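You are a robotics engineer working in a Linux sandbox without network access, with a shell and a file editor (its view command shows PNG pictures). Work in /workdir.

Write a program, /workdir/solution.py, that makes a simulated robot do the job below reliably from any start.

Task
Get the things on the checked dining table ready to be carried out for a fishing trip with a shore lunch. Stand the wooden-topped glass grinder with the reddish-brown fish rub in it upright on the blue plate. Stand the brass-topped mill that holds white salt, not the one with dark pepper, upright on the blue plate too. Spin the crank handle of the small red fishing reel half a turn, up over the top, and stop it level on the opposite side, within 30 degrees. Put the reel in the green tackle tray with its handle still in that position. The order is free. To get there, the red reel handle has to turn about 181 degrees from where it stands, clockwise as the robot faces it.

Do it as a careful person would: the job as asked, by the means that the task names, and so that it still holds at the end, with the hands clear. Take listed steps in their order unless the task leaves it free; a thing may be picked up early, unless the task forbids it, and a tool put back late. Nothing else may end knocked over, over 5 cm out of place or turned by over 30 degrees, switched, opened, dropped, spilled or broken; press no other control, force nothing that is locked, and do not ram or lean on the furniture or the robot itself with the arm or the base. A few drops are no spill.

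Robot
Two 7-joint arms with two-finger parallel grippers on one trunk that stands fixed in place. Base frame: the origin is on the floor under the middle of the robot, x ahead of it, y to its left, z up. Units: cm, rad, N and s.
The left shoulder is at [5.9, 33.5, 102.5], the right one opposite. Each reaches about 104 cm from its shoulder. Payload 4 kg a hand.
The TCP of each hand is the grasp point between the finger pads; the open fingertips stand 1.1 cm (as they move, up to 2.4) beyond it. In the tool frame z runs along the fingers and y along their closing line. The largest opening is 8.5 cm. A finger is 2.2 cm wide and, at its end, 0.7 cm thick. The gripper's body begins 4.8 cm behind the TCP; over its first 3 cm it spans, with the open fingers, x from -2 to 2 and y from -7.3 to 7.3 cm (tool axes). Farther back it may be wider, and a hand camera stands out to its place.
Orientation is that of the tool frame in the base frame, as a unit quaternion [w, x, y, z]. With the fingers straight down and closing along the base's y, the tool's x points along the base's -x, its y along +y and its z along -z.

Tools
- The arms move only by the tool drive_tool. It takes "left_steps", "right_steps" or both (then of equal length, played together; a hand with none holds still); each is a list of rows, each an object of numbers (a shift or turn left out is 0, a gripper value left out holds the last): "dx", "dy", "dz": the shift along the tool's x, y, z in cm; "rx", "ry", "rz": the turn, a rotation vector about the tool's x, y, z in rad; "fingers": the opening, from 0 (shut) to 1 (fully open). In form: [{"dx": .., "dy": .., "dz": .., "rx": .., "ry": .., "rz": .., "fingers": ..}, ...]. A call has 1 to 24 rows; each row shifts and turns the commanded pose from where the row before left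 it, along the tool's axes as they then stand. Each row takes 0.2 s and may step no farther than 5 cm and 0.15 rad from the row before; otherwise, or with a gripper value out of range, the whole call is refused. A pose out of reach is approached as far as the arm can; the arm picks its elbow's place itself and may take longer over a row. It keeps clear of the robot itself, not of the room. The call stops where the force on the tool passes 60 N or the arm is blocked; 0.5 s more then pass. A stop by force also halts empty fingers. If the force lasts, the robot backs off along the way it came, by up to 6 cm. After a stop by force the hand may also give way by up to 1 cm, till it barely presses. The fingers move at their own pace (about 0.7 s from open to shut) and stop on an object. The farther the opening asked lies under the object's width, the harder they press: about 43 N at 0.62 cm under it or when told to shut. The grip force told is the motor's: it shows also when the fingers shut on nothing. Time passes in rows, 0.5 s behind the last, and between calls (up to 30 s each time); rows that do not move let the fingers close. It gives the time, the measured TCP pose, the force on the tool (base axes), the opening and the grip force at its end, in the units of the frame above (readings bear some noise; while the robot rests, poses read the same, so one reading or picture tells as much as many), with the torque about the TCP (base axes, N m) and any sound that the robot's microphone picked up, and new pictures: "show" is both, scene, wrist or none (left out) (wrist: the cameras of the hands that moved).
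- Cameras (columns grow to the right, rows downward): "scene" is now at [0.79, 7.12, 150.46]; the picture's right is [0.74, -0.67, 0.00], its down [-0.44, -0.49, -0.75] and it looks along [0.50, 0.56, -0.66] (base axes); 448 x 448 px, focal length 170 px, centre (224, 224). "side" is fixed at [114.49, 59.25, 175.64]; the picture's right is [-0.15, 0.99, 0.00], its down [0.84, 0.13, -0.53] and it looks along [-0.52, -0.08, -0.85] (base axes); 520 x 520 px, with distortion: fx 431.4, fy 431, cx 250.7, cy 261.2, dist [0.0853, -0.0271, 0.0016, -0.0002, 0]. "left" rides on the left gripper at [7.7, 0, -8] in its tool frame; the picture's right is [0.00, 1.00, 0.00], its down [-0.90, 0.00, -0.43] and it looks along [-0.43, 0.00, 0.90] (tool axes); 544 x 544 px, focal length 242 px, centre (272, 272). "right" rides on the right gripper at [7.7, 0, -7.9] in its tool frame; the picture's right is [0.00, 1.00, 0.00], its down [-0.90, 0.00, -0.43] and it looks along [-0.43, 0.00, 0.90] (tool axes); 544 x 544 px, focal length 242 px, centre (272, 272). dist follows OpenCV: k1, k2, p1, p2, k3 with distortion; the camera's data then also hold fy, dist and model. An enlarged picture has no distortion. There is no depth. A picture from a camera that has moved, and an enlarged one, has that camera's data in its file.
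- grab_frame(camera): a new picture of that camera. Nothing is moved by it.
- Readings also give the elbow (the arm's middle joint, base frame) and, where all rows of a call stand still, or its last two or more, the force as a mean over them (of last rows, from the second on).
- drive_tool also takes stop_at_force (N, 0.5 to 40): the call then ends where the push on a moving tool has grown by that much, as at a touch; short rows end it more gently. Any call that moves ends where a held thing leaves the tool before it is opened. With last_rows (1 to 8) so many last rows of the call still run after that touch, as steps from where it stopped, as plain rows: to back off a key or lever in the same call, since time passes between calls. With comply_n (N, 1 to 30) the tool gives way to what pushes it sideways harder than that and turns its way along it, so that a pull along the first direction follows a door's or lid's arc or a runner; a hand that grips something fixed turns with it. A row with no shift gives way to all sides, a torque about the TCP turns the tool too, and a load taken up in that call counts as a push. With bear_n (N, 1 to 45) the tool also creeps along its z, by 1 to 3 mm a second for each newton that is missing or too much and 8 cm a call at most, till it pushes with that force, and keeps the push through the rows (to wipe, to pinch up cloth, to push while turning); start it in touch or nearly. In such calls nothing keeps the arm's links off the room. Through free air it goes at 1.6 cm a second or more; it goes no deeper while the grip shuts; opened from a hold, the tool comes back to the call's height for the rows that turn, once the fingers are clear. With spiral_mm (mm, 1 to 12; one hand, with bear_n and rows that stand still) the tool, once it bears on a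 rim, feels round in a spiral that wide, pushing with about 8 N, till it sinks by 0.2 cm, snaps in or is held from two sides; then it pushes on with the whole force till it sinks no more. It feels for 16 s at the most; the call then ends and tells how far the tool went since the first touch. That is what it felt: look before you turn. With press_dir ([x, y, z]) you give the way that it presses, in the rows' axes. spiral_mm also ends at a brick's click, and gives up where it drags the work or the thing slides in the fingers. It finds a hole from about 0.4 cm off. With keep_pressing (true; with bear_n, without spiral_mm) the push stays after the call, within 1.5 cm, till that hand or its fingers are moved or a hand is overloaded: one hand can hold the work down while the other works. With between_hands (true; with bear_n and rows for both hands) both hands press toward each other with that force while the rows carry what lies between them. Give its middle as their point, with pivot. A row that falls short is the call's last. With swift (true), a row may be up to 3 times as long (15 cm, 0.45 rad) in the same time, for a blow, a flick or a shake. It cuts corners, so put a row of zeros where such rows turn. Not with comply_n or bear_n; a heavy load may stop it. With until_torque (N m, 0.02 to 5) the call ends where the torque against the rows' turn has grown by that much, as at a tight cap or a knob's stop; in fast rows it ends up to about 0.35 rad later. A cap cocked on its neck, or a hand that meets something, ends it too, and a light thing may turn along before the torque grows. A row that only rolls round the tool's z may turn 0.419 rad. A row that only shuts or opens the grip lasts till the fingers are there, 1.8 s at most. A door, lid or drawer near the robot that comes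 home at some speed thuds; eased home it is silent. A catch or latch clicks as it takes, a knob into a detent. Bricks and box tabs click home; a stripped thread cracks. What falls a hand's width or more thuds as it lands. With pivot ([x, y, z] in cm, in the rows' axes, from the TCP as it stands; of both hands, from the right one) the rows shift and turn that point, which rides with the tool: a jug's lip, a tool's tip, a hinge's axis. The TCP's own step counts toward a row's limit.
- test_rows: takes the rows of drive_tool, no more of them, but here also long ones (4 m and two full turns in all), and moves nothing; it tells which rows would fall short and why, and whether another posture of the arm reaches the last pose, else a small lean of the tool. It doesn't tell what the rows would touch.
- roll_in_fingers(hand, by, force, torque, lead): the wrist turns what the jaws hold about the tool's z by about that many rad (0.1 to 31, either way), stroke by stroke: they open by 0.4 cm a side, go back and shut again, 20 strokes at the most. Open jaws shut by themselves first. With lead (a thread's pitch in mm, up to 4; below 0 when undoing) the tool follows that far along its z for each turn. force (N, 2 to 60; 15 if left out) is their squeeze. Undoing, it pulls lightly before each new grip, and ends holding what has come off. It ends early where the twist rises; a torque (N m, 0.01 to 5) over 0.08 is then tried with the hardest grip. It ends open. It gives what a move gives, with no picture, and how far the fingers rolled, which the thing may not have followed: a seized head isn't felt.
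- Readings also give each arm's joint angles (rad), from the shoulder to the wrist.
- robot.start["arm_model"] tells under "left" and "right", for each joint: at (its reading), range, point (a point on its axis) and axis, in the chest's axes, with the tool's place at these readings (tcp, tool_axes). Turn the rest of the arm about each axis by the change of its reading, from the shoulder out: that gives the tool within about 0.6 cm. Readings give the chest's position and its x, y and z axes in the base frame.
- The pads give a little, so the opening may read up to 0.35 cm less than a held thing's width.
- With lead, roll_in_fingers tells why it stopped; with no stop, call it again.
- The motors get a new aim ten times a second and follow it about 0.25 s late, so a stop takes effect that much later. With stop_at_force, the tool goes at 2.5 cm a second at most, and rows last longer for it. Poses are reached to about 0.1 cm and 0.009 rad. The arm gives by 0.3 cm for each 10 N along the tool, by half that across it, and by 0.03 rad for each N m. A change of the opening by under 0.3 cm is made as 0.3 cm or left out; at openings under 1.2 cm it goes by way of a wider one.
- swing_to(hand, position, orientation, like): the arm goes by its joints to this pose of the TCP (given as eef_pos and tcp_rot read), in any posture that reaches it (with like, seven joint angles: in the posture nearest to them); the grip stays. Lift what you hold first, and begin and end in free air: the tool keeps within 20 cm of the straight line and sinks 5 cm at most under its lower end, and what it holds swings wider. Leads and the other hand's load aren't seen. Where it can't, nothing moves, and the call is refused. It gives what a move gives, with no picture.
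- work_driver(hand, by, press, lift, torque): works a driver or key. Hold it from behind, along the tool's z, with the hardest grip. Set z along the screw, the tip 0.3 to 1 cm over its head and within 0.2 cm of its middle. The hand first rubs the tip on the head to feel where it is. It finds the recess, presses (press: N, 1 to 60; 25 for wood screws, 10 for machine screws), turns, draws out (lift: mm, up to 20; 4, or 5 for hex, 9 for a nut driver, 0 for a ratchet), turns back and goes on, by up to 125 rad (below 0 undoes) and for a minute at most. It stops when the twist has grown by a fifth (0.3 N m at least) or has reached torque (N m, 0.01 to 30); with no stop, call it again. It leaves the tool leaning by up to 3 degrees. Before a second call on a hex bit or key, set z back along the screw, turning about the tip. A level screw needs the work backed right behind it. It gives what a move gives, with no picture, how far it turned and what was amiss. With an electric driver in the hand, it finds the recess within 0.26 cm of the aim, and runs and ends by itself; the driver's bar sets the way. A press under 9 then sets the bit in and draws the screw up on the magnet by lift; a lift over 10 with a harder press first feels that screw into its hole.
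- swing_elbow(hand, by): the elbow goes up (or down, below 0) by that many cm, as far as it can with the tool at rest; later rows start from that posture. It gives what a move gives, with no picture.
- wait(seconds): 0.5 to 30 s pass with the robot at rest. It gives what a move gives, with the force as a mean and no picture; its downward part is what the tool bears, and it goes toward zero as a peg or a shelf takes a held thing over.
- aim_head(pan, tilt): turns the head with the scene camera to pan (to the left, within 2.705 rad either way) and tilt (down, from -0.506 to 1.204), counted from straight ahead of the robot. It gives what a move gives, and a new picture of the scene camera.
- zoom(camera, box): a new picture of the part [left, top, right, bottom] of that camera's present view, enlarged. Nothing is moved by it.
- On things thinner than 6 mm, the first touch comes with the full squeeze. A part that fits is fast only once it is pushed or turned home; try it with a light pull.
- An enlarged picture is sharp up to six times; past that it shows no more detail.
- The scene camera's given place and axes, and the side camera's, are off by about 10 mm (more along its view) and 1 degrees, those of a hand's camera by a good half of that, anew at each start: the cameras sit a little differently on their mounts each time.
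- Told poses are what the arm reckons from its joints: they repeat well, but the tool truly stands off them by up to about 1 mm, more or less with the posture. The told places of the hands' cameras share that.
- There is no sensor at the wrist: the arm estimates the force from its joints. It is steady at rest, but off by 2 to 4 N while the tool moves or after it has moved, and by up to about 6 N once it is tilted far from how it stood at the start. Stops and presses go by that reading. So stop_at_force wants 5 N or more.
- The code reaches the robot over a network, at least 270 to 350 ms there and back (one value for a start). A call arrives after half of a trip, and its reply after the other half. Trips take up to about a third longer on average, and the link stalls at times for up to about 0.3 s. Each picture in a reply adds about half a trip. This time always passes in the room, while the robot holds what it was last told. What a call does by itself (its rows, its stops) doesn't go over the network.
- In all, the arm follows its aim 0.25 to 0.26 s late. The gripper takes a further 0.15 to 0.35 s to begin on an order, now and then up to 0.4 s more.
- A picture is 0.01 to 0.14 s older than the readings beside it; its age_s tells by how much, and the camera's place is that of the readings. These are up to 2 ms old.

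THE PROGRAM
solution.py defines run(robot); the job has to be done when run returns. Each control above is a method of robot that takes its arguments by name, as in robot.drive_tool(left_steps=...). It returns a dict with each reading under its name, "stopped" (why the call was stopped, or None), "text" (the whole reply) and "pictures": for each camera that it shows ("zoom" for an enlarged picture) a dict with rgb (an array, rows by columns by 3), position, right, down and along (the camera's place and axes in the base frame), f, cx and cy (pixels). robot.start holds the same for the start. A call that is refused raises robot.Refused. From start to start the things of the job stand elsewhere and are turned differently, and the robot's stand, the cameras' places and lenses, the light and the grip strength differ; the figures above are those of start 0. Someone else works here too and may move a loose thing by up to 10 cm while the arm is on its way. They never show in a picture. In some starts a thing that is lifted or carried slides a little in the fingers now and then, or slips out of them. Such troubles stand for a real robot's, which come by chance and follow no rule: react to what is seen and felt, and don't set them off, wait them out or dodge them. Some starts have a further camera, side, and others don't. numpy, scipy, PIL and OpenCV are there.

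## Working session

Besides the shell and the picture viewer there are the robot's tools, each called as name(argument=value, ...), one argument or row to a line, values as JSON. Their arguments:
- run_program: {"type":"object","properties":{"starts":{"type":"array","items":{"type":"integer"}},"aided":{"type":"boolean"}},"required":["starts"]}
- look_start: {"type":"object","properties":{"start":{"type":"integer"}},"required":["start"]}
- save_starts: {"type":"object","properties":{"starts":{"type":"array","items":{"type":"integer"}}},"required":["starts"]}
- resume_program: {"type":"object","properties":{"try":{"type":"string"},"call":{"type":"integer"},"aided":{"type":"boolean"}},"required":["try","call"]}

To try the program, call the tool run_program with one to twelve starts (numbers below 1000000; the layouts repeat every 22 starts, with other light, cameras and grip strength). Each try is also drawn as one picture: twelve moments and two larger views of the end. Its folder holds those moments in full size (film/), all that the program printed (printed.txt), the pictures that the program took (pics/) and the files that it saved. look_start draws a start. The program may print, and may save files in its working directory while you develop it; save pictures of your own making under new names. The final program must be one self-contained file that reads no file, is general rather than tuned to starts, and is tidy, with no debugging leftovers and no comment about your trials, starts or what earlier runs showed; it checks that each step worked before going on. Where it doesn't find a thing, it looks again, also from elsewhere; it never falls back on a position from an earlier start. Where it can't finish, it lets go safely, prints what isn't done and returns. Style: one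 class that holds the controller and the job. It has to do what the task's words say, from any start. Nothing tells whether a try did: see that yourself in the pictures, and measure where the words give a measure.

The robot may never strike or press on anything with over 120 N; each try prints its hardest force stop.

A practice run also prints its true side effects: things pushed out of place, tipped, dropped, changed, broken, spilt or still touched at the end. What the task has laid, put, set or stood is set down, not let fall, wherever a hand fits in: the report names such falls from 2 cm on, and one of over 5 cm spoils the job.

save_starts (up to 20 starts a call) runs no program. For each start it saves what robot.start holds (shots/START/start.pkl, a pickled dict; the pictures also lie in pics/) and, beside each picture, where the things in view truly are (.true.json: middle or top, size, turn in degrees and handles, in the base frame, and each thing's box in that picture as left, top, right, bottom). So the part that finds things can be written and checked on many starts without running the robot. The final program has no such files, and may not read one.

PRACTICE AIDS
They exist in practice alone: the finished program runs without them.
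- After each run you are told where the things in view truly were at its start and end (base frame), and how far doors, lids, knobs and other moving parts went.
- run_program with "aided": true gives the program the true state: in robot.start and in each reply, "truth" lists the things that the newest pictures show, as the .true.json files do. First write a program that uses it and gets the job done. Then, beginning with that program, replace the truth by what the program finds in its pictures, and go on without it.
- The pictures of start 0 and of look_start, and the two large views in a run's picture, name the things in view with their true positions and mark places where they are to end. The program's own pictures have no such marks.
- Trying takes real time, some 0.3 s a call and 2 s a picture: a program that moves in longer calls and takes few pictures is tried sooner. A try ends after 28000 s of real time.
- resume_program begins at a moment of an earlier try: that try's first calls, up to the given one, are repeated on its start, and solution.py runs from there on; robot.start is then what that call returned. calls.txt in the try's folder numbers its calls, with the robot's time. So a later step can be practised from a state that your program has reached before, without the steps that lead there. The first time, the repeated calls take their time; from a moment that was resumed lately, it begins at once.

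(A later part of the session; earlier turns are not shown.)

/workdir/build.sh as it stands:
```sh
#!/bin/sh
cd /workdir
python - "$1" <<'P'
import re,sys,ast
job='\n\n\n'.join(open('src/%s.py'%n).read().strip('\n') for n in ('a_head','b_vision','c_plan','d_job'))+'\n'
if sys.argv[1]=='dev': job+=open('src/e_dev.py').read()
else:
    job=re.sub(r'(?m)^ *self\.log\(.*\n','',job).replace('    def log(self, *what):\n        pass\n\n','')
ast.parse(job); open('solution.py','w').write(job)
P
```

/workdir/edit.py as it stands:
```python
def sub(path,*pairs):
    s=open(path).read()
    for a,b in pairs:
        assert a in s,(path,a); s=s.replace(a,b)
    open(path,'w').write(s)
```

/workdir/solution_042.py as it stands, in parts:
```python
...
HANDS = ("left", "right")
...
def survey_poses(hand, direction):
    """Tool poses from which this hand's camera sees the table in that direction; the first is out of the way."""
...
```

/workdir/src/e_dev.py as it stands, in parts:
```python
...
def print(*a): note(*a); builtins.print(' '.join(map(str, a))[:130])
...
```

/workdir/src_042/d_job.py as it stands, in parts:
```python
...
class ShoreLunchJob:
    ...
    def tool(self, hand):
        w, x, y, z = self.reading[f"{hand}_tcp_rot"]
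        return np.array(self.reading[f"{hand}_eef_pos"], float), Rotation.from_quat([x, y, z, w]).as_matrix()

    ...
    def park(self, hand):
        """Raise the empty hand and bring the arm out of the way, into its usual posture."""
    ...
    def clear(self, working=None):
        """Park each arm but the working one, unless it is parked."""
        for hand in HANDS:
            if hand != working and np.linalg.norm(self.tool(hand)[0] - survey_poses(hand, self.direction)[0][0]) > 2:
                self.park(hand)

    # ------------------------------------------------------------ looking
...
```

run_program(
  starts=[176,185],
  aided=true,
)

```text
start 176: the program ran to its end; ended at 346 s after 204 calls; force stops 0; side effects: none; picture: runs/043_start176/film.png
truly, at the start (base frame, cm): spice grinder middle [55.0, 65.7, 81.8], turned 151.0 degrees; enamel plate middle [21.0, 89.9, 77.1], turned -137.0 degrees; brass salt mill middle [48.6, 91.2, 82.7], turned 37.0 degrees; red reel handle middle [56.3, 49.1, 80.0], turned to 88.9 degrees (shut 0.0, open 360.0); casting reel middle [59.0, 52.7, 79.3], turned -26.0 degrees; sorting tray middle [90.9, 32.9, 77.5], turned -32.0 degrees; pack of napkins middle [64.1, 77.7, 87.4], turned 42.0 degrees; pack of napkins middle [62.8, 79.0, 87.4], turned 42.0 degrees; candle glass middle [68.2, 66.1, 79.6], turned 45.0 degrees; napkin holder middle [62.2, 78.3, 84.5], turned 42.0 degrees; salt grinder middle [57.7, 85.4, 81.8], turned 65.0 degrees
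truly, at the end (base frame, cm): spice grinder middle [22.1, 93.9, 82.3], turned 175.0 degrees; enamel plate middle [21.0, 89.9, 77.1], turned -137.0 degrees; brass salt mill middle [21.0, 87.0, 81.2], turned 85.0 degrees; red reel handle middle [88.9, 31.5, 80.4], turned to 270.1 degrees (shut 0.0, open 360.0); casting reel middle [89.9, 35.9, 79.7], turned -25.0 degrees; sorting tray middle [90.9, 32.9, 77.5], turned -32.0 degrees; brass pepper mill middle [54.3, 95.6, 82.7], turned 37.0 degrees; salt grinder middle [57.7, 85.4, 81.8], turned 65.0 degrees; pack of napkins middle [62.8, 79.0, 87.4], turned 42.0 degrees; mill stand middle [51.4, 93.4, 77.0], turned 37.0 degrees; pack of napkins middle [64.1, 77.7, 87.4], turned 42.0 degrees; pepper grinder middle [61.5, 89.7, 81.8], turned 65.0 degrees; napkin holder middle [62.2, 78.3, 84.5], turned 42.0 degrees
truly, parts that move: red reel handle turns from 0 (shut) to 360 (open) degrees: 88.9 at the start, 88.9 to 270.1 on the way, 270.1 at the end
All is done.
lowest elbow (114.4, 103, 'left', [45.51, 41.42, 114.4])

start 185: the program ran to its end; ended at 553 s after 282 calls; force stops 0; side effects: none; picture: runs/043_start185/film.png
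truly, at the start (base frame, cm): spice grinder middle [71.9, 14.3, 81.8], turned 2.0 degrees; enamel plate middle [69.5, 49.9, 77.1], turned -164.0 degrees; brass salt mill middle [91.8, 31.3, 82.7], turned -8.0 degrees; red reel handle middle [89.3, -14.3, 80.0], turned to 88.9 degrees (shut 0.0, open 360.0); casting reel middle [85.4, -16.6, 79.3], turned 132.0 degrees; sorting tray middle [84.5, -35.6, 77.5], turned -20.0 degrees
truly, at the end (base frame, cm): spice grinder middle [73.3, 50.8, 82.3], turned 38.0 degrees; enamel plate middle [69.5, 49.9, 77.1], turned -164.0 degrees; brass salt mill middle [66.5, 49.9, 81.2], turned -46.0 degrees; red reel handle middle [86.7, -34.4, 80.4], turned to 270.4 degrees (shut 0.0, open 360.0); casting reel middle [82.2, -34.8, 79.7], turned 84.0 degrees; sorting tray middle [84.5, -35.6, 77.5], turned -20.0 degrees; crankbait lure middle [88.0, -56.0, 77.1], turned -18.0 degrees; crankbait lure middle [87.9, -62.8, 77.1], turned -22.0 degrees
truly, parts that move: red reel handle turns from 0 (shut) to 360 (open) degrees: 88.9 at the start, 82.7 to 270.4 on the way, 270.4 at the end
Looking anew, since the reel isn't where it was expected.
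All is done.
lowest elbow (110.4, 169, 'right', [40.61, -55.59, 110.4])
```

```bash
cd /workdir; for s in 176 185 154; do echo == $s; n=$(grep swing_to runs/042_start$s/calls.txt | sed -n 3p | cut -d' ' -f1); sed -n "$((n-14)),$((n))p" runs/042_start$s/calls.txt | awk '{printf "%s:%s(%s) ", $1, substr($4,1,2), $2} END {print ""}'; done
cat > solution.py <<'E'
def run(robot):
    s = robot.start
    print(s["text"][:330].replace("\n", " | "))
    print(s["left_eef_pos"], s["left_tcp_rot"], s["left_joint angles"], s["left_elbow"], s["left_force"])
E
```

```text
== 176
105:dr(181.1) 106:dr(182.6) 107:dr(184.8) 108:gr(185.1) 109:te(185.9) 110:te(186.2) 111:te(186.4) 112:te(186.8) 113:te(187.1) 114:te(187.4) 115:te(187.7) 116:dr(192.9) 117:dr(194.3) 118:dr(196.0) 119:sw(211.2) 
== 185
132:dr(228.9) 133:dr(230.3) 134:dr(232.6) 135:gr(232.9) 136:te(234.0) 137:te(234.4) 138:dr(238.7) 139:gr(239.0) 140:dr(240.9) 141:gr(241.2) 142:dr(244.5) 143:dr(245.9) 144:dr(247.1) 145:dr(249.1) 146:sw(258.1) 
== 154
104:dr(180.8) 105:gr(181.1) 106:dr(183.2) 107:dr(186.2) 108:dr(187.6) 109:dr(189.8) 110:gr(190.1) 111:te(191.0) 112:te(191.3) 113:te(191.6) 114:te(192.0) 115:dr(197.7) 116:dr(199.9) 117:dr(201.6) 118:sw(214.1) 
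```

resume_program(
  try="runs/042_start176",
  call=116,
)

```text
start 176: the program ran to its end; ended at 193 s after 0 calls; force stops 0; side effects: none; picture: runs/044_start176/film.png
truly, at the start (base frame, cm): spice grinder middle [55.0, 65.7, 81.8], turned 151.0 degrees; enamel plate middle [21.0, 89.9, 77.1], turned -137.0 degrees; brass salt mill middle [48.6, 91.2, 82.7], turned 37.0 degrees; red reel handle middle [56.3, 49.1, 80.0], turned to 88.9 degrees (shut 0.0, open 360.0); casting reel middle [59.0, 52.7, 79.3], turned -26.0 degrees; sorting tray middle [90.9, 32.9, 77.5], turned -32.0 degrees; pack of napkins middle [64.1, 77.7, 87.4], turned 42.0 degrees; pack of napkins middle [62.8, 79.0, 87.4], turned 42.0 degrees; candle glass middle [68.2, 66.1, 79.6], turned 45.0 degrees; napkin holder middle [62.2, 78.3, 84.5], turned 42.0 degrees; salt grinder middle [57.7, 85.4, 81.8], turned 65.0 degrees
truly, at the end (base frame, cm): spice grinder middle [22.2, 93.9, 82.3], turned 176.0 degrees; enamel plate middle [21.0, 89.9, 77.1], turned -137.0 degrees; brass salt mill middle [19.6, 87.5, 81.2], turned 13.0 degrees; red reel handle middle [56.3, 49.1, 80.0], turned to 88.9 degrees (shut 0.0, open 360.0); casting reel middle [59.0, 52.7, 79.3], turned -26.0 degrees; sorting tray middle [90.9, 32.9, 77.5], turned -32.0 degrees; candle glass middle [68.2, 66.1, 79.6], turned 45.0 degrees; pack of napkins middle [64.1, 77.7, 87.4], turned 42.0 degrees; pack of napkins middle [62.8, 79.0, 87.4], turned 42.0 degrees; napkin holder middle [62.2, 78.3, 84.5], turned 42.0 degrees; salt grinder middle [57.7, 85.4, 81.8], turned 65.0 degrees
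truly, parts that move: red reel handle turns from 0 (shut) to 360 (open) degrees: 88.9 at the start, 88.9 to 88.9 on the way, 88.9 at the end
time: 192.9 | left_eef_pos: [54.5, 45.36, 97.81] | left_tcp_rot: [-0.281, 0.842, 0.46, 0.01] | left_force: [1.1, 0.6, -0.6] | left_moment: [0.0, 0.42, 0.35] | left_finger_gap: 3.63 | left_grip_force: 0.1 | left_joint angles: [0.487, 1.538, 2.328, 1.271, 1.97, -2.053, -3.061] | left_elbow: [43.91, 14.81, 103.4] | left hand out of reach, approached
[54.5, 45.36, 97.81] [-0.281, 0.842, 0.46, 0.01] [0.487, 1.538, 2.328, 1.271, 1.97, -2.053, -3.061] [43.91, 14.81, 103.4] [1.1, 0.6, -0.6]
```

resume_program(
  try="runs/042_start185",
  call=142,
)

```text
start 185: the program ran to its end; ended at 245 s after 0 calls; force stops 0; side effects: none; picture: runs/045_start185/film.png
truly, at the start (base frame, cm): spice grinder middle [71.9, 14.3, 81.8], turned 2.0 degrees; enamel plate middle [69.5, 49.9, 77.1], turned -164.0 degrees; brass salt mill middle [91.8, 31.3, 82.7], turned -8.0 degrees; red reel handle middle [89.3, -14.3, 80.0], turned to 88.9 degrees (shut 0.0, open 360.0); casting reel middle [85.4, -16.6, 79.3], turned 132.0 degrees; sorting tray middle [84.5, -35.6, 77.5], turned -20.0 degrees
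truly, at the end (base frame, cm): spice grinder middle [73.3, 51.0, 82.3], turned 38.0 degrees; enamel plate middle [69.5, 49.9, 77.1], turned -164.0 degrees; brass salt mill middle [66.9, 48.4, 81.2], turned 15.0 degrees; red reel handle middle [62.7, 8.9, 79.9], turned to 87.7 degrees (shut 0.0, open 360.0); casting reel middle [65.0, 5.0, 79.3], turned -138.0 degrees; sorting tray middle [84.5, -35.6, 77.5], turned -20.0 degrees; pack of napkins middle [93.3, 12.5, 87.4], turned -3.0 degrees; pack of napkins middle [93.3, 10.6, 87.4], turned -3.0 degrees; candle glass middle [88.1, -0.5, 79.6], turned 0.0 degrees; napkin holder middle [92.3, 12.4, 84.5], turned -3.0 degrees; salt grinder middle [94.2, 20.6, 81.8], turned 20.0 degrees; mill stand middle [95.4, 30.8, 77.0], turned -8.0 degrees; pepper grinder middle [99.9, 21.0, 81.8], turned 20.0 degrees; brass pepper mill middle [99.0, 30.3, 82.7], turned -8.0 degrees; crankbait lure middle [88.0, -56.0, 77.1], turned -18.0 degrees; crankbait lure middle [87.9, -62.8, 77.1], turned -22.0 degrees
truly, parts that move: red reel handle turns from 0 (shut) to 360 (open) degrees: 88.9 at the start, 87.7 to 88.9 on the way, 87.7 at the end
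time: 244.5 | left_eef_pos: [63.12, 13.95, 85.7] | left_tcp_rot: [0.205, 0.894, -0.395, 0.047] | left_force: [-2.1, -1.0, -0.9] | left_moment: [0.14, -0.25, 0.08] | left_finger_gap: 3.63 | left_grip_force: 0.1 | left_joint angles: [-0.276, 1.67, -2.145, 1.178, -1.585, -1.789, 3.061] | left_elbow: [45.91, 45.89, 98.9] | left hand out of reach, app
[63.12, 13.95, 85.7] [0.205, 0.894, -0.395, 0.047] [-0.276, 1.67, -2.145, 1.178, -1.585, -1.789, 3.061] [45.91, 45.89, 98.9] [-2.1, -1.0, -0.9]
```

```bash
cd /workdir; python - <<'E'
from edit import sub
sub('src/d_job.py',
('''        """Park each arm but the working one, unless it is parked."""
        for hand in HANDS:
            if hand != working and np.linalg.norm(self.tool(hand)[0] - survey_poses(hand, self.direction)[0][0]) > 2:
                self.park(hand)
''','''        """Park the arms that aren't parked; the working one only if its elbow has wandered far aside."""
        for hand in HANDS:
            parked = np.linalg.norm(self.tool(hand)[0] - survey_poses(hand, self.direction)[0][0]) < 2
            wandered = abs(self.reading[f"{hand}_joint angles"][2]) > 1.2
            if not parked and (hand != working or wandered):
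                self.park(hand)
'''))
E
./build.sh; awk 'length>120' solution.py | wc -l; grep -c "self.log\|truth\|pickle" solution.py; python -c "import solution"; diff solution_042.py solution.py
```

```text
0
0
1146c1146
<         """Park each arm but the working one, unless it is parked."""
---
>         """Park the arms that aren't parked; the working one only if its elbow has wandered far aside."""
1148c1148,1150
<             if hand != working and np.linalg.norm(self.tool(hand)[0] - survey_poses(hand, self.direction)[0][0]) > 2:
---
>             parked = np.linalg.norm(self.tool(hand)[0] - survey_poses(hand, self.direction)[0][0]) < 2
>             wandered = abs(self.reading[f"{hand}_joint angles"][2]) > 1.2
>             if not parked and (hand != working or wandered):
```

run_program(
  starts=[198,207,220,229,144,145,146,147,148,149,150,151],
)

```text
start 198: the program ran to its end; ended at 376 s after 213 calls; force stops 0; side effects: none; picture: runs/046_start198/film.png
truly, at the start (base frame, cm): spice grinder middle [55.0, 65.7, 81.8], turned 151.0 degrees; enamel plate middle [21.0, 89.9, 77.1], turned -137.0 degrees; brass salt mill middle [48.6, 91.2, 82.7], turned 37.0 degrees; red reel handle middle [56.3, 49.1, 80.0], turned to 88.9 degrees (shut 0.0, open 360.0); casting reel middle [59.0, 52.7, 79.3], turned -26.0 degrees; sorting tray middle [90.9, 32.9, 77.5], turned -32.0 degrees; pack of napkins middle [64.1, 77.7, 87.4], turned 42.0 degrees; pack of napkins middle [62.8, 79.0, 87.4], turned 42.0 degrees; candle glass middle [68.2, 66.1, 79.6], turned 45.0 degrees; napkin holder middle [62.2, 78.3, 84.5], turned 42.0 degrees; salt grinder middle [57.7, 85.4, 81.8], turned 65.0 degrees; pepper grinder middle [61.5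, 89.7, 81.8], turned 65.0 degrees
truly, at the end (base frame, cm): spice grinder middle [22.2, 93.9, 82.3], turned 126.0 degrees; enamel plate middle [21.0, 89.9, 77.1], turned -137.0 degrees; brass salt mill middle [19.6, 87.3, 81.2], turned 22.0 degrees; red reel handle middle [88.9, 31.5, 80.4], turned to 267.7 degrees (shut 0.0, open 360.0); casting reel middle [90.0, 35.9, 79.7], turned -25.0 degrees; sorting tray middle [90.9, 32.9, 77.5], turned -32.0 degrees; salt grinder middle [57.7, 85.4, 81.8], turned 65.0 degrees; brass pepper mill middle [54.3, 95.6, 82.7], turned 37.0 degrees; pack of napkins middle [62.8, 79.0, 87.4], turned 42.0 degrees; pack of napkins middle [64.1, 77.7, 87.4], turned 42.0 degrees; mill stand middle [51.4, 93.4, 77.0], turned 37.0 degrees; pepper grinder middle [61.5, 89.7, 81.8], turned 65.0 degrees; napkin holder middle [62.2, 78.3, 84.5], turned 42.0 degrees
truly, parts that move: red reel handle turns from 0 (shut) to 360 (open) degrees: 88.9 at the start, 88.9 to 267.7 on the way, 267.7 at the end
All is done.

start 207: the program ran to its end; ended at 820 s after 427 calls; force stops 0; side effects: none; picture: runs/046_start207/film.png
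truly, at the start (base frame, cm): spice grinder middle [71.9, 14.3, 81.8], turned 2.0 degrees; enamel plate middle [69.5, 49.9, 77.1], turned -164.0 degrees; brass salt mill middle [91.8, 31.3, 82.7], turned -8.0 degrees; red reel handle middle [89.3, -14.3, 80.0], turned to 88.9 degrees (shut 0.0, open 360.0); casting reel middle [85.4, -16.6, 79.3], turned 132.0 degrees; sorting tray middle [84.5, -35.6, 77.5], turned -20.0 degrees
truly, at the end (base frame, cm): spice grinder middle [73.4, 50.9, 82.3], turned 38.0 degrees; enamel plate middle [69.5, 49.9, 77.1], turned -164.0 degrees; brass salt mill middle [66.6, 49.1, 81.2], turned 14.0 degrees; red reel handle middle [79.9, -34.9, 80.2], turned to 281.9 degrees (shut 0.0, open 360.0); casting reel middle [84.3, -35.5, 79.7], turned -109.0 degrees; sorting tray middle [84.5, -35.6, 77.5], turned -20.0 degrees; crankbait lure middle [88.0, -56.0, 77.1], turned -18.0 degrees; crankbait lure middle [87.9, -62.8, 77.1], turned -22.0 degrees
truly, parts that move: red reel handle turns from 0 (shut) to 360 (open) degrees: 88.9 at the start, 87.6 to 306.6 on the way, 281.9 at the end
Looking anew, since the reel isn't where it was expected.
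Looking anew, since the right hand didn't get there (stopped in row 8 (right hand): the held thing left the tool; the commanded pose is now the measured one).
Looking anew, since the right hand didn't get there (stopped in row 8 (right hand): the held thing left the tool; the commanded pose is now the measured one).
All is done.

start 220: the program ran to its end; ended at 369 s after 216 calls; force stops 0; side effects: none; picture: runs/046_start220/film.png
truly, at the start (base frame, cm): spice grinder middle [55.0, 65.7, 81.8], turned 151.0 degrees; enamel plate middle [21.0, 89.9, 77.1], turned -137.0 degrees; brass salt mill middle [48.6, 91.2, 82.7], turned 37.0 degrees; red reel handle middle [56.3, 49.1, 80.0], turned to 88.9 degrees (shut 0.0, open 360.0); casting reel middle [59.0, 52.7, 79.3], turned -26.0 degrees; sorting tray middle [90.9, 32.9, 77.5], turned -32.0 degrees; pack of napkins middle [64.1, 77.7, 87.4], turned 42.0 degrees; pack of napkins middle [62.8, 79.0, 87.4], turned 42.0 degrees
truly, at the end (base frame, cm): spice grinder middle [22.1, 93.8, 82.3], turned 126.0 degrees; enamel plate middle [21.0, 89.9, 77.1], turned -137.0 degrees; brass salt mill middle [19.5, 87.3, 81.2], turned 13.0 degrees; red reel handle middle [88.8, 31.5, 80.4], turned to 270.6 degrees (shut 0.0, open 360.0); casting reel middle [89.8, 35.9, 79.7], turned -24.0 degrees; sorting tray middle [90.9, 32.9, 77.5], turned -32.0 degrees; brass pepper mill middle [54.3, 95.6, 82.7], turned 37.0 degrees; salt grinder middle [57.7, 85.4, 81.8], turned 65.0 degrees; pack of napkins middle [62.8, 79.0, 87.4], turned 42.0 degrees; mill stand middle [51.4, 93.4, 77.0], turned 37.0 degrees; pack of napkins middle [64.1, 77.7, 87.4], turned 42.0 degrees; pepper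 grinder middle [61.5, 89.7, 81.8], turned 65.0 degrees; napkin holder middle [62.2, 78.3, 84.5], turned 42.0 degrees
truly, parts that move: red reel handle turns from 0 (shut) to 360 (open) degrees: 88.9 at the start, 88.9 to 270.6 on the way, 270.6 at the end
All is done.

start 229: the program ran to its end; ended at 560 s after 297 calls; force stops 0; side effects: none; picture: runs/046_start229/film.png
truly, at the start (base frame, cm): spice grinder middle [71.9, 14.3, 81.8], turned 2.0 degrees; enamel plate middle [69.5, 49.9, 77.1], turned -164.0 degrees; brass salt mill middle [91.8, 31.3, 82.7], turned -8.0 degrees; red reel handle middle [89.3, -14.3, 80.0], turned to 88.9 degrees (shut 0.0, open 360.0); casting reel middle [85.4, -16.6, 79.3], turned 132.0 degrees; sorting tray middle [84.5, -35.6, 77.5], turned -20.0 degrees
truly, at the end (base frame, cm): spice grinder middle [73.3, 50.9, 82.3], turned 39.0 degrees; enamel plate middle [69.5, 49.9, 77.1], turned -164.0 degrees; brass salt mill middle [66.3, 49.9, 81.2], turned -21.0 degrees; red reel handle middle [81.6, -32.1, 80.3], turned to 274.9 degrees (shut 0.0, open 360.0); casting reel middle [81.4, -36.6, 79.7], turned 167.0 degrees; sorting tray middle [84.5, -35.6, 77.5], turned -20.0 degrees; crankbait lure middle [88.0, -56.0, 77.1], turned -18.0 degrees; crankbait lure middle [87.9, -62.8, 77.1], turned -22.0 degrees
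truly, parts that move: red reel handle turns from 0 (shut) to 360 (open) degrees: 88.9 at the start, 87.6 to 274.9 on the way, 274.9 at the end
Looking anew, since the left hand didn't get there (out of reach).
All is done.

start 144: the program ran to its end; ended at 510 s after 263 calls; force stops 0; side effects: none; picture: runs/046_start144/film.png
truly, at the start (base frame, cm): spice grinder middle [76.5, 13.7, 81.8], turned -80.0 degrees; enamel plate middle [75.4, 50.5, 77.1], turned 95.0 degrees; brass salt mill middle [98.8, 36.9, 82.7], turned -8.0 degrees; red reel handle middle [64.0, -14.5, 80.0], turned to 88.9 degrees (shut 0.0, open 360.0); casting reel middle [59.8, -12.8, 79.3], turned 79.0 degrees; sorting tray middle [94.6, -22.4, 77.5], turned 137.0 degrees
truly, at the end (base frame, cm): spice grinder middle [79.4, 51.4, 82.3], turned -56.0 degrees; enamel plate middle [75.4, 50.5, 77.1], turned 95.0 degrees; brass salt mill middle [72.6, 49.7, 81.2], turned -22.0 degrees; red reel handle middle [95.5, -24.2, 80.3], turned to 274.2 degrees (shut 0.0, open 360.0); casting reel middle [92.9, -20.5, 79.7], turned 24.0 degrees; sorting tray middle [94.6, -22.4, 77.5], turned 137.0 degrees; crankbait lure middle [88.0, -61.0, 77.1], turned -18.0 degrees; crankbait lure middle [87.9, -67.8, 77.1], turned -22.0 degrees
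truly, parts that move: red reel handle turns from 0 (shut) to 360 (open) degrees: 88.9 at the start, 84.5 to 274.2 on the way, 274.2 at the end; fly box lid turns from 0 (shut) to 110 (open) degrees: -0 at the start, -0 to -0 on the way, -0 at the end
Looking anew, since the reel isn't where it was expected.
All is done.

start 145: the program ran to its end; ended at 575 s after 301 calls; force stops 0; side effects: none; picture: runs/046_start145/film.png
truly, at the start (base frame, cm): spice grinder middle [79.4, 15.4, 81.8], turned 99.0 degrees; enamel plate middle [66.0, 36.2, 77.1], turned -53.0 degrees; brass salt mill middle [98.8, 32.0, 82.7], turned -8.0 degrees; red reel handle middle [92.0, -20.5, 80.0], turned to 88.9 degrees (shut 0.0, open 360.0); casting reel middle [91.7, -16.0, 79.3], turned 15.0 degrees; sorting tray middle [69.3, -23.8, 77.5], turned -64.0 degrees
truly, at the end (base frame, cm): spice grinder middle [69.9, 36.4, 82.3], turned 87.0 degrees; enamel plate middle [66.0, 36.2, 77.1], turned -53.0 degrees; brass salt mill middle [63.0, 36.9, 81.2], turned -20.0 degrees; red reel handle middle [67.1, -25.0, 80.4], turned to 270.8 degrees (shut 0.0, open 360.0); casting reel middle [71.1, -22.9, 79.7], turned -73.0 degrees; sorting tray middle [69.3, -23.8, 77.5], turned -64.0 degrees; crankbait lure middle [88.0, -66.0, 77.1], turned -18.0 degrees
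truly, parts that move: red reel handle turns from 0 (shut) to 360 (open) degrees: 88.9 at the start, 71.6 to 270.8 on the way, 270.8 at the end; fly box lid turns from 0 (shut) to 110 (open) degrees: -0 at the start, -0 to -0 on the way, -0 at the end
Looking anew, since the reel isn't where it was expected.
All is done.

start 146: the program ran to its end; ended at 458 s after 277 calls; force stops 0; side effects: none; picture: runs/046_start146/film.png
truly, at the start (base frame, cm): spice grinder middle [83.1, 12.2, 81.8], turned -86.0 degrees; enamel plate middle [63.9, 6.9, 77.1], turned -178.0 degrees; brass salt mill middle [98.8, 16.3, 82.7], turned -8.0 degrees; red reel handle middle [89.6, -15.7, 80.0], turned to 88.9 degrees (shut 0.0, open 360.0); casting reel middle [85.5, -13.9, 79.3], turned 77.0 degrees; sorting tray middle [72.0, -31.8, 77.5], turned 98.0 degrees
truly, at the end (base frame, cm): spice grinder middle [67.2, 9.3, 82.3], turned -86.0 degrees; enamel plate middle [63.9, 6.9, 77.1], turned -178.0 degrees; brass salt mill middle [61.3, 5.2, 81.2], turned 15.0 degrees; red reel handle middle [72.5, -26.0, 80.3], turned to 276.6 degrees (shut 0.0, open 360.0); casting reel middle [69.7, -29.5, 79.7], turned 131.0 degrees; sorting tray middle [72.0, -31.8, 77.5], turned 98.0 degrees; crankbait lure middle [88.0, -61.0, 77.1], turned -18.0 degrees; crankbait lure middle [87.9, -67.8, 77.1], turned -22.0 degrees
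truly, parts that move: red reel handle turns from 0 (shut) to 360 (open) degrees: 88.9 at the start, 86.7 to 276.8 on the way, 276.6 at the end
All is done.

start 147: the program ran to its end; ended at 741 s after 404 calls; force stops 0; side effects: none; picture: runs/046_start147/film.png
truly, at the start (base frame, cm): spice grinder middle [77.9, 8.0, 81.8], turned -2.0 degrees; enamel plate middle [71.2, 29.8, 77.1], turned -89.0 degrees; brass salt mill middle [98.8, 14.1, 82.7], turned -8.0 degrees; red reel handle middle [85.8, -17.5, 80.0], turned to 88.9 degrees (shut 0.0, open 360.0); casting reel middle [81.5, -18.7, 79.3], turned 117.0 degrees; sorting tray middle [65.4, -45.5, 77.5], turned 87.0 degrees
truly, at the end (base frame, cm): spice grinder middle [75.1, 29.7, 82.3], turned -2.0 degrees; enamel plate middle [71.2, 29.8, 77.1], turned -89.0 degrees; brass salt mill middle [68.4, 31.0, 81.2], turned -24.0 degrees; red reel handle middle [68.0, -45.0, 80.3], turned to 273.9 degrees (shut 0.0, open 360.0); casting reel middle [63.5, -45.4, 79.8], turned 85.0 degrees; sorting tray middle [65.4, -45.5, 77.5], turned 87.0 degrees; crankbait lure middle [88.0, -61.0, 77.1], turned -18.0 degrees; crankbait lure middle [87.9, -67.8, 77.1], turned -22.0 degrees
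truly, parts that move: red reel handle turns from 0 (shut) to 360 (open) degrees: 88.9 at the start, 49.4 to 298.8 on the way, 273.9 at the end
Looking anew, since the right hand didn't get there (stopped in row 7 (right hand): the held thing left the tool; the commanded pose is now the measured one).
All is done.

start 148: the program ran to its end; ended at 497 s after 258 calls; force stops 0; side effects: none; picture: runs/046_start148/film.png
truly, at the start (base frame, cm): spice grinder middle [90.9, 24.8, 81.8], turned 163.0 degrees; enamel plate middle [65.3, 22.2, 77.1], turned -4.0 degrees; brass salt mill middle [98.8, 13.2, 82.7], turned -8.0 degrees; red reel handle middle [67.9, -3.8, 80.0], turned to 88.9 degrees (shut 0.0, open 360.0); casting reel middle [64.1, -6.3, 79.3], turned 134.0 degrees; sorting tray middle [91.1, -50.6, 77.5], turned -174.0 degrees
truly, at the end (base frame, cm): spice grinder middle [69.3, 21.6, 82.3], turned 139.0 degrees; enamel plate middle [65.3, 22.2, 77.1], turned -4.0 degrees; brass salt mill middle [62.3, 22.1, 81.2], turned 42.0 degrees; red reel handle middle [85.5, -48.7, 80.2], turned to 279.2 degrees (shut 0.0, open 360.0); casting reel middle [86.4, -53.1, 79.7], turned 180.0 degrees; sorting tray middle [91.1, -50.6, 77.5], turned -174.0 degrees; crankbait lure middle [88.0, -66.0, 77.1], turned -18.0 degrees; crankbait lure middle [87.9, -72.8, 77.1], turned -22.0 degrees
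truly, parts that move: red reel handle turns from 0 (shut) to 360 (open) degrees: 88.9 at the start, 86.5 to 279.2 on the way, 279.2 at the end
Looking anew, since the reel isn't where it was expected.
All is done.

start 149: the program ran to its end; ended at 363 s after 205 calls; force stops 0; side effects: none; picture: runs/046_start149/film.png
truly, at the start (base frame, cm): spice grinder middle [80.8, 7.0, 81.8], turned 68.0 degrees; enamel plate middle [69.9, 31.9, 77.1], turned 110.0 degrees; brass salt mill middle [98.8, 29.6, 82.7], turned -8.0 degrees; red reel handle middle [68.2, -19.8, 80.0], turned to 88.9 degrees (shut 0.0, open 360.0); casting reel middle [71.6, -16.8, 79.3], turned -37.0 degrees; sorting tray middle [90.4, -34.9, 77.5], turned 52.0 degrees
truly, at the end (base frame, cm): spice grinder middle [73.9, 31.9, 82.3], turned 56.0 degrees; enamel plate middle [69.9, 31.9, 77.1], turned 110.0 degrees; brass salt mill middle [67.0, 32.7, 81.2], turned -45.0 degrees; red reel handle middle [89.1, -39.0, 80.4], turned to 270.2 degrees (shut 0.0, open 360.0); casting reel middle [90.1, -34.6, 79.7], turned -24.0 degrees; sorting tray middle [90.4, -34.9, 77.5], turned 52.0 degrees; crankbait lure middle [88.0, -71.0, 77.1], turned -18.0 degrees
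truly, parts that move: red reel handle turns from 0 (shut) to 360 (open) degrees: 88.9 at the start, 88.9 to 270.2 on the way, 270.2 at the end
All is done.

start 150: the program ran to its end; ended at 382 s after 218 calls; force stops 0; side effects: none; picture: runs/046_start150/film.png
truly, at the start (base frame, cm): spice grinder middle [77.0, 29.3, 81.8], turned 39.0 degrees; enamel plate middle [66.9, 52.8, 77.1], turned -171.0 degrees; brass salt mill middle [98.8, 33.0, 82.7], turned -8.0 degrees; red reel handle middle [64.6, -2.7, 80.0], turned to 88.9 degrees (shut 0.0, open 360.0); casting reel middle [60.1, -2.0, 79.3], turned 92.0 degrees; sorting tray middle [88.0, -41.9, 77.5], turned 120.0 degrees
truly, at the end (base frame, cm): spice grinder middle [70.7, 54.1, 82.3], turned 27.0 degrees; enamel plate middle [66.9, 52.8, 77.1], turned -171.0 degrees; brass salt mill middle [63.7, 52.7, 81.2], turned -8.0 degrees; red reel handle middle [90.8, -45.6, 80.3], turned to 276.0 degrees (shut 0.0, open 360.0); casting reel middle [88.3, -41.9, 79.7], turned 24.0 degrees; sorting tray middle [88.0, -41.9, 77.5], turned 120.0 degrees; crankbait lure middle [88.0, -61.0, 77.1], turned -18.0 degrees; crankbait lure middle [87.9, -67.8, 77.1], turned -22.0 degrees
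truly, parts that move: red reel handle turns from 0 (shut) to 360 (open) degrees: 88.9 at the start, 88.9 to 276 on the way, 276 at the end
All is done.

start 151: the program ran to its end; ended at 542 s after 277 calls; force stops 0; side effects: none; picture: runs/046_start151/film.png
truly, at the start (base frame, cm): spice grinder middle [80.4, -3.9, 81.8], turned -92.0 degrees; enamel plate middle [72.1, 32.3, 77.1], turned 115.0 degrees; brass salt mill middle [98.8, 21.9, 82.7], turned -8.0 degrees; red reel handle middle [62.9, -22.1, 80.0], turned to 88.9 degrees (shut 0.0, open 360.0); casting reel middle [61.8, -26.5, 79.3], turned 176.0 degrees; sorting tray middle [65.9, -51.6, 77.5], turned 121.0 degrees
truly, at the end (base frame, cm): spice grinder middle [75.9, 32.3, 82.3], turned -80.0 degrees; enamel plate middle [72.1, 32.3, 77.1], turned 115.0 degrees; brass salt mill middle [68.9, 32.4, 81.2], turned 5.0 degrees; red reel handle middle [63.4, -48.1, 80.4], turned to 269.7 degrees (shut 0.0, open 360.0); casting reel middle [65.9, -51.8, 79.8], turned -156.0 degrees; sorting tray middle [65.9, -51.6, 77.5], turned 121.0 degrees; crankbait lure middle [88.0, -61.0, 77.1], turned -18.0 degrees; crankbait lure middle [87.9, -67.8, 77.1], turned -22.0 degrees
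truly, parts that move: red reel handle turns from 0 (shut) to 360 (open) degrees: 88.9 at the start, 88 to 269.7 on the way, 269.7 at the end
Looking anew, since the reel isn't where it was expected.
All is done.
```

```bash
cd /workdir; cmp solution.py runs/046_start151/solution.py && echo same; wc -l solution.py; grep -n "truth\|pickle\|open(\|self.log" solution.py; rm -rf src_046; cp -r src src_046; cp solution.py solution_046.py
```

```text
same
1584 solution.py
```

run_program(
  starts=[152,153,155,156,157,158,159,160,161,162,164,165],
)

```text
start 152: the program ran to its end; ended at 422 s after 232 calls; force stops 0; side effects: none; picture: runs/047_start152/film.png
truly, at the start (base frame, cm): spice grinder middle [90.5, 25.6, 81.8], turned 55.0 degrees; enamel plate middle [70.2, 3.7, 77.1], turned 169.0 degrees; brass salt mill middle [98.8, 13.3, 82.7], turned -8.0 degrees; red reel handle middle [82.0, -20.7, 80.0], turned to 88.9 degrees (shut 0.0, open 360.0); casting reel middle [77.6, -19.7, 79.3], turned 88.0 degrees; sorting tray middle [64.2, -52.6, 77.5], turned 123.0 degrees
truly, at the end (base frame, cm): spice grinder middle [73.9, 2.1, 82.3], turned 42.0 degrees; enamel plate middle [70.2, 3.7, 77.1], turned 169.0 degrees; brass salt mill middle [67.3, 5.1, 81.2], turned 4.0 degrees; red reel handle middle [68.1, -55.0, 80.4], turned to 272.2 degrees (shut 0.0, open 360.0); casting reel middle [64.2, -52.7, 79.8], turned 48.0 degrees; sorting tray middle [64.2, -52.6, 77.5], turned 123.0 degrees; crankbait lure middle [87.9, -67.8, 77.1], turned -22.0 degrees; crankbait lure middle [88.0, -61.0, 77.1], turned -18.0 degrees
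truly, parts that move: red reel handle turns from 0 (shut) to 360 (open) degrees: 88.9 at the start, 86.4 to 272.2 on the way, 272.2 at the end
All is done.

start 153: the program ran to its end; ended at 376 s after 223 calls; force stops 0; side effects: none; picture: runs/047_start153/film.png
truly, at the start (base frame, cm): spice grinder middle [77.1, 5.0, 81.8], turned -120.0 degrees; enamel plate middle [78.5, 33.1, 77.1], turned 16.0 degrees; brass salt mill middle [98.8, 26.1, 82.7], turned -8.0 degrees; red reel handle middle [66.0, -13.8, 80.0], turned to 88.9 degrees (shut 0.0, open 360.0); casting reel middle [64.4, -18.0, 79.3], turned 170.0 degrees; sorting tray middle [77.0, -30.9, 77.5], turned 0.0 degrees
truly, at the end (base frame, cm): spice grinder middle [82.4, 33.2, 82.3], turned -121.0 degrees; enamel plate middle [78.5, 33.1, 77.1], turned 16.0 degrees; brass salt mill middle [75.3, 34.0, 81.2], turned -23.0 degrees; red reel handle middle [81.8, -29.6, 80.1], turned to 286.2 degrees (shut 0.0, open 360.0); casting reel middle [77.5, -30.8, 79.7], turned 95.0 degrees; sorting tray middle [77.0, -30.9, 77.5], turned 1.0 degrees; crankbait lure middle [88.0, -56.0, 77.1], turned -18.0 degrees; crankbait lure middle [87.9, -62.8, 77.1], turned -22.0 degrees
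truly, parts that move: red reel handle turns from 0 (shut) to 360 (open) degrees: 88.9 at the start, 88 to 286.2 on the way, 286.2 at the end
All is done.

start 155: the program ran to its end; ended at 423 s after 240 calls; force stops 0; side effects: none; picture: runs/047_start155/film.png
truly, at the start (base frame, cm): spice grinder middle [81.4, 4.4, 81.8], turned 12.0 degrees; enamel plate middle [66.7, 39.9, 77.1], turned -143.0 degrees; brass salt mill middle [95.0, 26.3, 82.7], turned -8.0 degrees; red reel handle middle [90.4, -20.2, 80.0], turned to 88.9 degrees (shut 0.0, open 360.0); casting reel middle [92.1, -16.0, 79.3], turned -11.0 degrees; sorting tray middle [72.6, -29.7, 77.5], turned 5.0 degrees
truly, at the end (base frame, cm): spice grinder middle [70.5, 40.3, 82.3], turned 0.0 degrees; enamel plate middle [66.7, 39.9, 77.1], turned -143.0 degrees; brass salt mill middle [63.8, 38.7, 81.2], turned 15.0 degrees; red reel handle middle [68.1, -30.9, 80.4], turned to 269.7 degrees (shut 0.0, open 360.0); casting reel middle [72.4, -29.6, 79.7], turned -84.0 degrees; sorting tray middle [72.6, -29.7, 77.5], turned 5.0 degrees; crankbait lure middle [88.0, -61.0, 77.1], turned -18.0 degrees; crankbait lure middle [87.9, -67.8, 77.1], turned -22.0 degrees
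truly, parts that move: red reel handle turns from 0 (shut) to 360 (open) degrees: 88.9 at the start, 87.9 to 269.7 on the way, 269.7 at the end; fly box lid turns from 0 (shut) to 110 (open) degrees: -0 at the start, -0 to -0 on the way, -0 at the end
All is done.

start 156: the program ran to its end; ended at 411 s after 243 calls; force stops 0; side effects: none; picture: runs/047_start156/film.png
truly, at the start (base frame, cm): spice grinder middle [74.1, 14.5, 81.8], turned -21.0 degrees; enamel plate middle [81.1, 44.6, 77.1], turned 179.0 degrees; brass salt mill middle [98.8, 34.3, 82.7], turned -8.0 degrees; red reel handle middle [74.0, 3.0, 80.0], turned to 88.9 degrees (shut 0.0, open 360.0); casting reel middle [70.0, 0.9, 79.3], turned 128.0 degrees; sorting tray middle [73.5, -30.7, 77.5], turned -78.0 degrees
truly, at the end (base frame, cm): spice grinder middle [84.9, 45.2, 82.3], turned 1.0 degrees; enamel plate middle [81.1, 44.6, 77.1], turned 179.0 degrees; brass salt mill middle [78.0, 44.3, 81.2], turned 26.0 degrees; red reel handle middle [75.4, -28.8, 80.3], turned to 276.3 degrees (shut 0.0, open 360.0); casting reel middle [71.4, -30.9, 79.7], turned 107.0 degrees; sorting tray middle [73.5, -30.7, 77.5], turned -78.0 degrees; crankbait lure middle [88.0, -66.0, 77.1], turned -18.0 degrees
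truly, parts that move: red reel handle turns from 0 (shut) to 360 (open) degrees: 88.9 at the start, 88.9 to 276.3 on the way, 276.3 at the end
All is done.

start 157: the program ran to its end; ended at 363 s after 213 calls; force stops 0; side effects: none; picture: runs/047_start157/film.png
truly, at the start (base frame, cm): spice grinder middle [100.4, 24.3, 81.8], turned 98.0 degrees; enamel plate middle [66.0, 12.4, 77.1], turned -77.0 degrees; brass salt mill middle [98.8, 13.5, 82.7], turned -8.0 degrees; red reel handle middle [64.4, -20.6, 80.0], turned to 88.9 degrees (shut 0.0, open 360.0); casting reel middle [66.8, -16.8, 79.3], turned -21.0 degrees; sorting tray middle [96.1, -42.2, 77.5], turned 121.0 degrees
truly, at the end (base frame, cm): spice grinder middle [69.8, 11.1, 82.3], turned 109.0 degrees; enamel plate middle [66.0, 12.4, 77.1], turned -77.0 degrees; brass salt mill middle [63.4, 14.1, 81.2], turned -36.0 degrees; red reel handle middle [97.8, -46.4, 80.3], turned to 273.0 degrees (shut 0.0, open 360.0); casting reel middle [96.2, -42.2, 79.7], turned 11.0 degrees; sorting tray middle [96.1, -42.2, 77.5], turned 121.0 degrees; crankbait lure middle [88.0, -61.0, 77.1], turned -18.0 degrees; crankbait lure middle [87.9, -67.8, 77.1], turned -22.0 degrees
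truly, parts that move: red reel handle turns from 0 (shut) to 360 (open) degrees: 88.9 at the start, 88.9 to 273 on the way, 273 at the end
All is done.

start 158: the program ran to its end; ended at 361 s after 211 calls; force stops 0; side effects: none; picture: runs/047_start158/film.png
truly, at the start (base frame, cm): spice grinder middle [25.8, 106.4, 81.8], turned -66.0 degrees; enamel plate middle [31.8, 83.3, 77.1], turned 130.0 degrees; brass salt mill middle [45.7, 101.2, 82.7], turned 37.0 degrees; red reel handle middle [55.5, 63.3, 80.0], turned to 88.9 degrees (shut 0.0, open 360.0); casting reel middle [52.2, 60.2, 79.3], turned 143.0 degrees; sorting tray middle [82.2, 63.0, 77.5], turned -77.0 degrees
truly, at the end (base frame, cm): spice grinder middle [33.5, 87.1, 82.3], turned -42.0 degrees; enamel plate middle [31.8, 83.3, 77.1], turned 130.0 degrees; brass salt mill middle [29.6, 81.1, 81.2], turned 47.0 degrees; red reel handle middle [84.4, 64.5, 80.3], turned to 277.9 degrees (shut 0.0, open 360.0); casting reel middle [80.4, 62.4, 79.7], turned 107.0 degrees; sorting tray middle [82.3, 63.0, 77.5], turned -77.0 degrees; pack of napkins middle [60.0, 88.9, 87.4], turned 42.0 degrees; pack of napkins middle [61.3, 87.6, 87.4], turned 42.0 degrees; salt grinder middle [54.8, 95.4, 81.8], turned 65.0 degrees; brass pepper mill middle [51.4, 105.5, 82.7], turned 37.0 degrees; pepper grinder middle [58.6, 99.6, 81.8], turned 65.0 degrees; mill stand middle [48.5, 103.4, 77.0], turned 37.0 degrees; napkin holder middle [59.3, 88.2, 84.5], turned 42.0 degrees; candle glass middle [65.4, 76.0, 79.6], turned 45.0 degrees
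truly, parts that move: red reel handle turns from 0 (shut) to 360 (open) degrees: 88.9 at the start, 88.9 to 277.9 on the way, 277.9 at the end; fly box lid turns from 0 (shut) to 110 (open) degrees: -0 at the start, -0 to -0 on the way, -0 at the end
All is done.

start 159: the program ran to its end; ended at 499 s after 256 calls; force stops 0; side effects: none; picture: runs/047_start159/film.png
truly, at the start (base frame, cm): spice grinder middle [84.9, 8.2, 81.8], turned -38.0 degrees; enamel plate middle [66.5, 41.4, 77.1], turned -66.0 degrees; brass salt mill middle [98.8, 26.4, 82.7], turned -8.0 degrees; red reel handle middle [81.8, -15.6, 80.0], turned to 88.9 degrees (shut 0.0, open 360.0); casting reel middle [83.0, -11.3, 79.3], turned -5.0 degrees; sorting tray middle [73.2, -28.4, 77.5], turned -6.0 degrees
truly, at the end (base frame, cm): spice grinder middle [70.5, 41.9, 82.3], turned -63.0 degrees; enamel plate middle [66.5, 41.4, 77.1], turned -66.0 degrees; brass salt mill middle [63.5, 41.7, 81.2], turned -20.0 degrees; red reel handle middle [68.5, -28.6, 80.4], turned to 270.9 degrees (shut 0.0, open 360.0); casting reel middle [73.0, -28.3, 79.7], turned -97.0 degrees; sorting tray middle [73.2, -28.4, 77.5], turned -6.0 degrees; crankbait lure middle [88.0, -56.0, 77.1], turned -18.0 degrees; crankbait lure middle [87.9, -62.8, 77.1], turned -22.0 degrees
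truly, parts that move: red reel handle turns from 0 (shut) to 360 (open) degrees: 88.9 at the start, 81.9 to 270.9 on the way, 270.9 at the end
Looking anew, since the reel isn't where it was expected.
All is done.

start 160: the program ran to its end; ended at 651 s after 344 calls; force stops 0; side effects: none; picture: runs/047_start160/film.png
truly, at the start (base frame, cm): spice grinder middle [79.5, 11.0, 81.8], turned -128.0 degrees; enamel plate middle [73.1, 40.6, 77.1], turned 140.0 degrees; brass salt mill middle [98.8, 26.8, 82.7], turned -8.0 degrees; red reel handle middle [70.1, -1.8, 80.0], turned to 88.9 degrees (shut 0.0, open 360.0); casting reel middle [67.8, 2.1, 79.3], turned 42.0 degrees; sorting tray middle [89.5, -37.0, 77.5], turned -107.0 degrees
truly, at the end (base frame, cm): spice grinder middle [76.9, 41.3, 82.3], turned -115.0 degrees; enamel plate middle [73.1, 40.6, 77.1], turned 140.0 degrees; brass salt mill middle [70.0, 41.4, 81.2], turned -8.0 degrees; red reel handle middle [89.7, -41.6, 80.2], turned to 285.3 degrees (shut 0.0, open 360.0); casting reel middle [89.8, -37.1, 79.7], turned -12.0 degrees; sorting tray middle [89.5, -37.0, 77.5], turned -106.0 degrees; crankbait lure middle [88.0, -56.0, 77.1], turned -18.0 degrees; crankbait lure middle [87.9, -62.8, 77.1], turned -22.0 degrees
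truly, parts that move: red reel handle turns from 0 (shut) to 360 (open) degrees: 88.9 at the start, 88.9 to 327.1 on the way, 285.3 at the end
Looking anew, since the right hand didn't get there (stopped in row 9 (right hand): the held thing left the tool; the commanded pose is now the measured one).
All is done.

start 161: the program ran to its end; ended at 376 s after 208 calls; force stops 0; side effects: none; picture: runs/047_start161/film.png
truly, at the start (base frame, cm): spice grinder middle [78.5, 4.2, 81.8], turned 165.0 degrees; enamel plate middle [66.0, 26.2, 77.1], turned 20.0 degrees; brass salt mill middle [98.8, 9.3, 82.7], turned -8.0 degrees; red reel handle middle [64.4, -32.0, 80.0], turned to 88.9 degrees (shut 0.0, open 360.0); casting reel middle [68.5, -33.8, 79.3], turned -103.0 degrees; sorting tray middle [67.3, -59.1, 77.5], turned 94.0 degrees
truly, at the end (base frame, cm): spice grinder middle [69.0, 29.3, 82.3], turned 164.0 degrees; enamel plate middle [66.0, 26.2, 77.1], turned 20.0 degrees; brass salt mill middle [63.4, 24.1, 81.2], turned 52.0 degrees; red reel handle middle [64.8, -59.4, 80.4], turned to 271.8 degrees (shut 0.0, open 360.0); casting reel middle [69.3, -59.0, 79.7], turned -96.0 degrees; sorting tray middle [67.3, -59.1, 77.5], turned 94.0 degrees; crankbait lure middle [88.0, -66.0, 77.1], turned -18.0 degrees; crankbait lure middle [87.9, -72.8, 77.1], turned -22.0 degrees
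truly, parts that move: red reel handle turns from 0 (shut) to 360 (open) degrees: 88.9 at the start, 85.3 to 271.8 on the way, 271.8 at the end
All is done.

start 162: the program ran to its end; ended at 536 s after 268 calls; force stops 0; side effects: none; picture: runs/047_start162/film.png
truly, at the start (base frame, cm): spice grinder middle [73.5, 15.1, 81.8], turned -55.0 degrees; enamel plate middle [75.8, 39.1, 77.1], turned -69.0 degrees; brass salt mill middle [98.8, 18.4, 82.7], turned -8.0 degrees; red reel handle middle [59.0, -7.1, 80.0], turned to 88.9 degrees (shut 0.0, open 360.0); casting reel middle [63.1, -9.0, 79.3], turned -105.0 degrees; sorting tray middle [73.5, -33.0, 77.5], turned -47.0 degrees
truly, at the end (base frame, cm): spice grinder middle [79.8, 39.6, 82.3], turned -30.0 degrees; enamel plate middle [75.8, 39.1, 77.1], turned -69.0 degrees; brass salt mill middle [72.7, 40.0, 81.2], turned 4.0 degrees; red reel handle middle [69.6, -30.6, 80.3], turned to 276.3 degrees (shut 0.0, open 360.0); casting reel middle [73.5, -32.9, 79.7], turned -132.0 degrees; sorting tray middle [73.5, -33.0, 77.5], turned -47.0 degrees; crankbait lure middle [88.0, -61.0, 77.1], turned -18.0 degrees; crankbait lure middle [87.9, -67.8, 77.1], turned -22.0 degrees
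truly, parts that move: red reel handle turns from 0 (shut) to 360 (open) degrees: 88.9 at the start, 88.9 to 294 on the way, 276.3 at the end
Looking anew, since the reel isn't where it was expected.
All is done.

start 164: the program ran to its end; ended at 364 s after 213 calls; force stops 0; side effects: none; picture: runs/047_start164/film.png
truly, at the start (base frame, cm): spice grinder middle [81.5, 2.3, 81.8], turned 168.0 degrees; enamel plate middle [68.8, 33.9, 77.1], turned -41.0 degrees; brass salt mill middle [98.8, 27.2, 82.7], turned -8.0 degrees; red reel handle middle [61.9, -28.0, 80.0], turned to 90.0 degrees (shut 0.0, open 360.0); casting reel middle [57.4, -27.1, 79.4], turned 90.0 degrees; sorting tray middle [93.8, -30.1, 77.5], turned 76.0 degrees
truly, at the end (base frame, cm): spice grinder middle [72.7, 34.1, 82.3], turned 156.0 degrees; enamel plate middle [68.8, 33.9, 77.1], turned -41.0 degrees; brass salt mill middle [65.9, 34.7, 81.2], turned -33.0 degrees; red reel handle middle [94.9, -34.7, 80.3], turned to 275.6 degrees (shut 0.0, open 360.0); casting reel middle [94.0, -30.3, 79.7], turned 1.0 degrees; sorting tray middle [93.8, -30.1, 77.5], turned 76.0 degrees; crankbait lure middle [88.0, -51.0, 77.1], turned -18.0 degrees; crankbait lure middle [87.9, -57.8, 77.1], turned -22.0 degrees
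truly, parts that move: red reel handle turns from 0 (shut) to 360 (open) degrees: 90 at the start, 90 to 275.6 on the way, 275.6 at the end
All is done.

start 165: the program ran to its end; ended at 372 s after 209 calls; force stops 0; side effects: none; picture: runs/047_start165/film.png
truly, at the start (base frame, cm): spice grinder middle [86.7, 12.2, 81.8], turned 76.0 degrees; enamel plate middle [77.2, 47.2, 77.1], turned -63.0 degrees; brass salt mill middle [98.8, 35.8, 82.7], turned -8.0 degrees; red reel handle middle [81.0, -15.6, 80.0], turned to 88.9 degrees (shut 0.0, open 360.0); casting reel middle [85.4, -14.5, 79.3], turned -65.0 degrees; sorting tray middle [94.8, -44.0, 77.5], turned 22.0 degrees
truly, at the end (base frame, cm): spice grinder middle [81.1, 47.9, 82.3], turned 77.0 degrees; enamel plate middle [77.2, 47.2, 77.1], turned -63.0 degrees; brass salt mill middle [74.1, 46.6, 81.2], turned -21.0 degrees; red reel handle middle [90.4, -45.3, 80.4], turned to 270.4 degrees (shut 0.0, open 360.0); casting reel middle [94.8, -44.0, 79.7], turned -85.0 degrees; sorting tray middle [94.8, -44.0, 77.5], turned 22.0 degrees; crankbait lure middle [88.0, -61.0, 77.1], turned -18.0 degrees; crankbait lure middle [87.9, -67.8, 77.1], turned -22.0 degrees
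truly, parts that move: red reel handle turns from 0 (shut) to 360 (open) degrees: 88.9 at the start, 88.9 to 270.4 on the way, 270.4 at the end
All is done.
```

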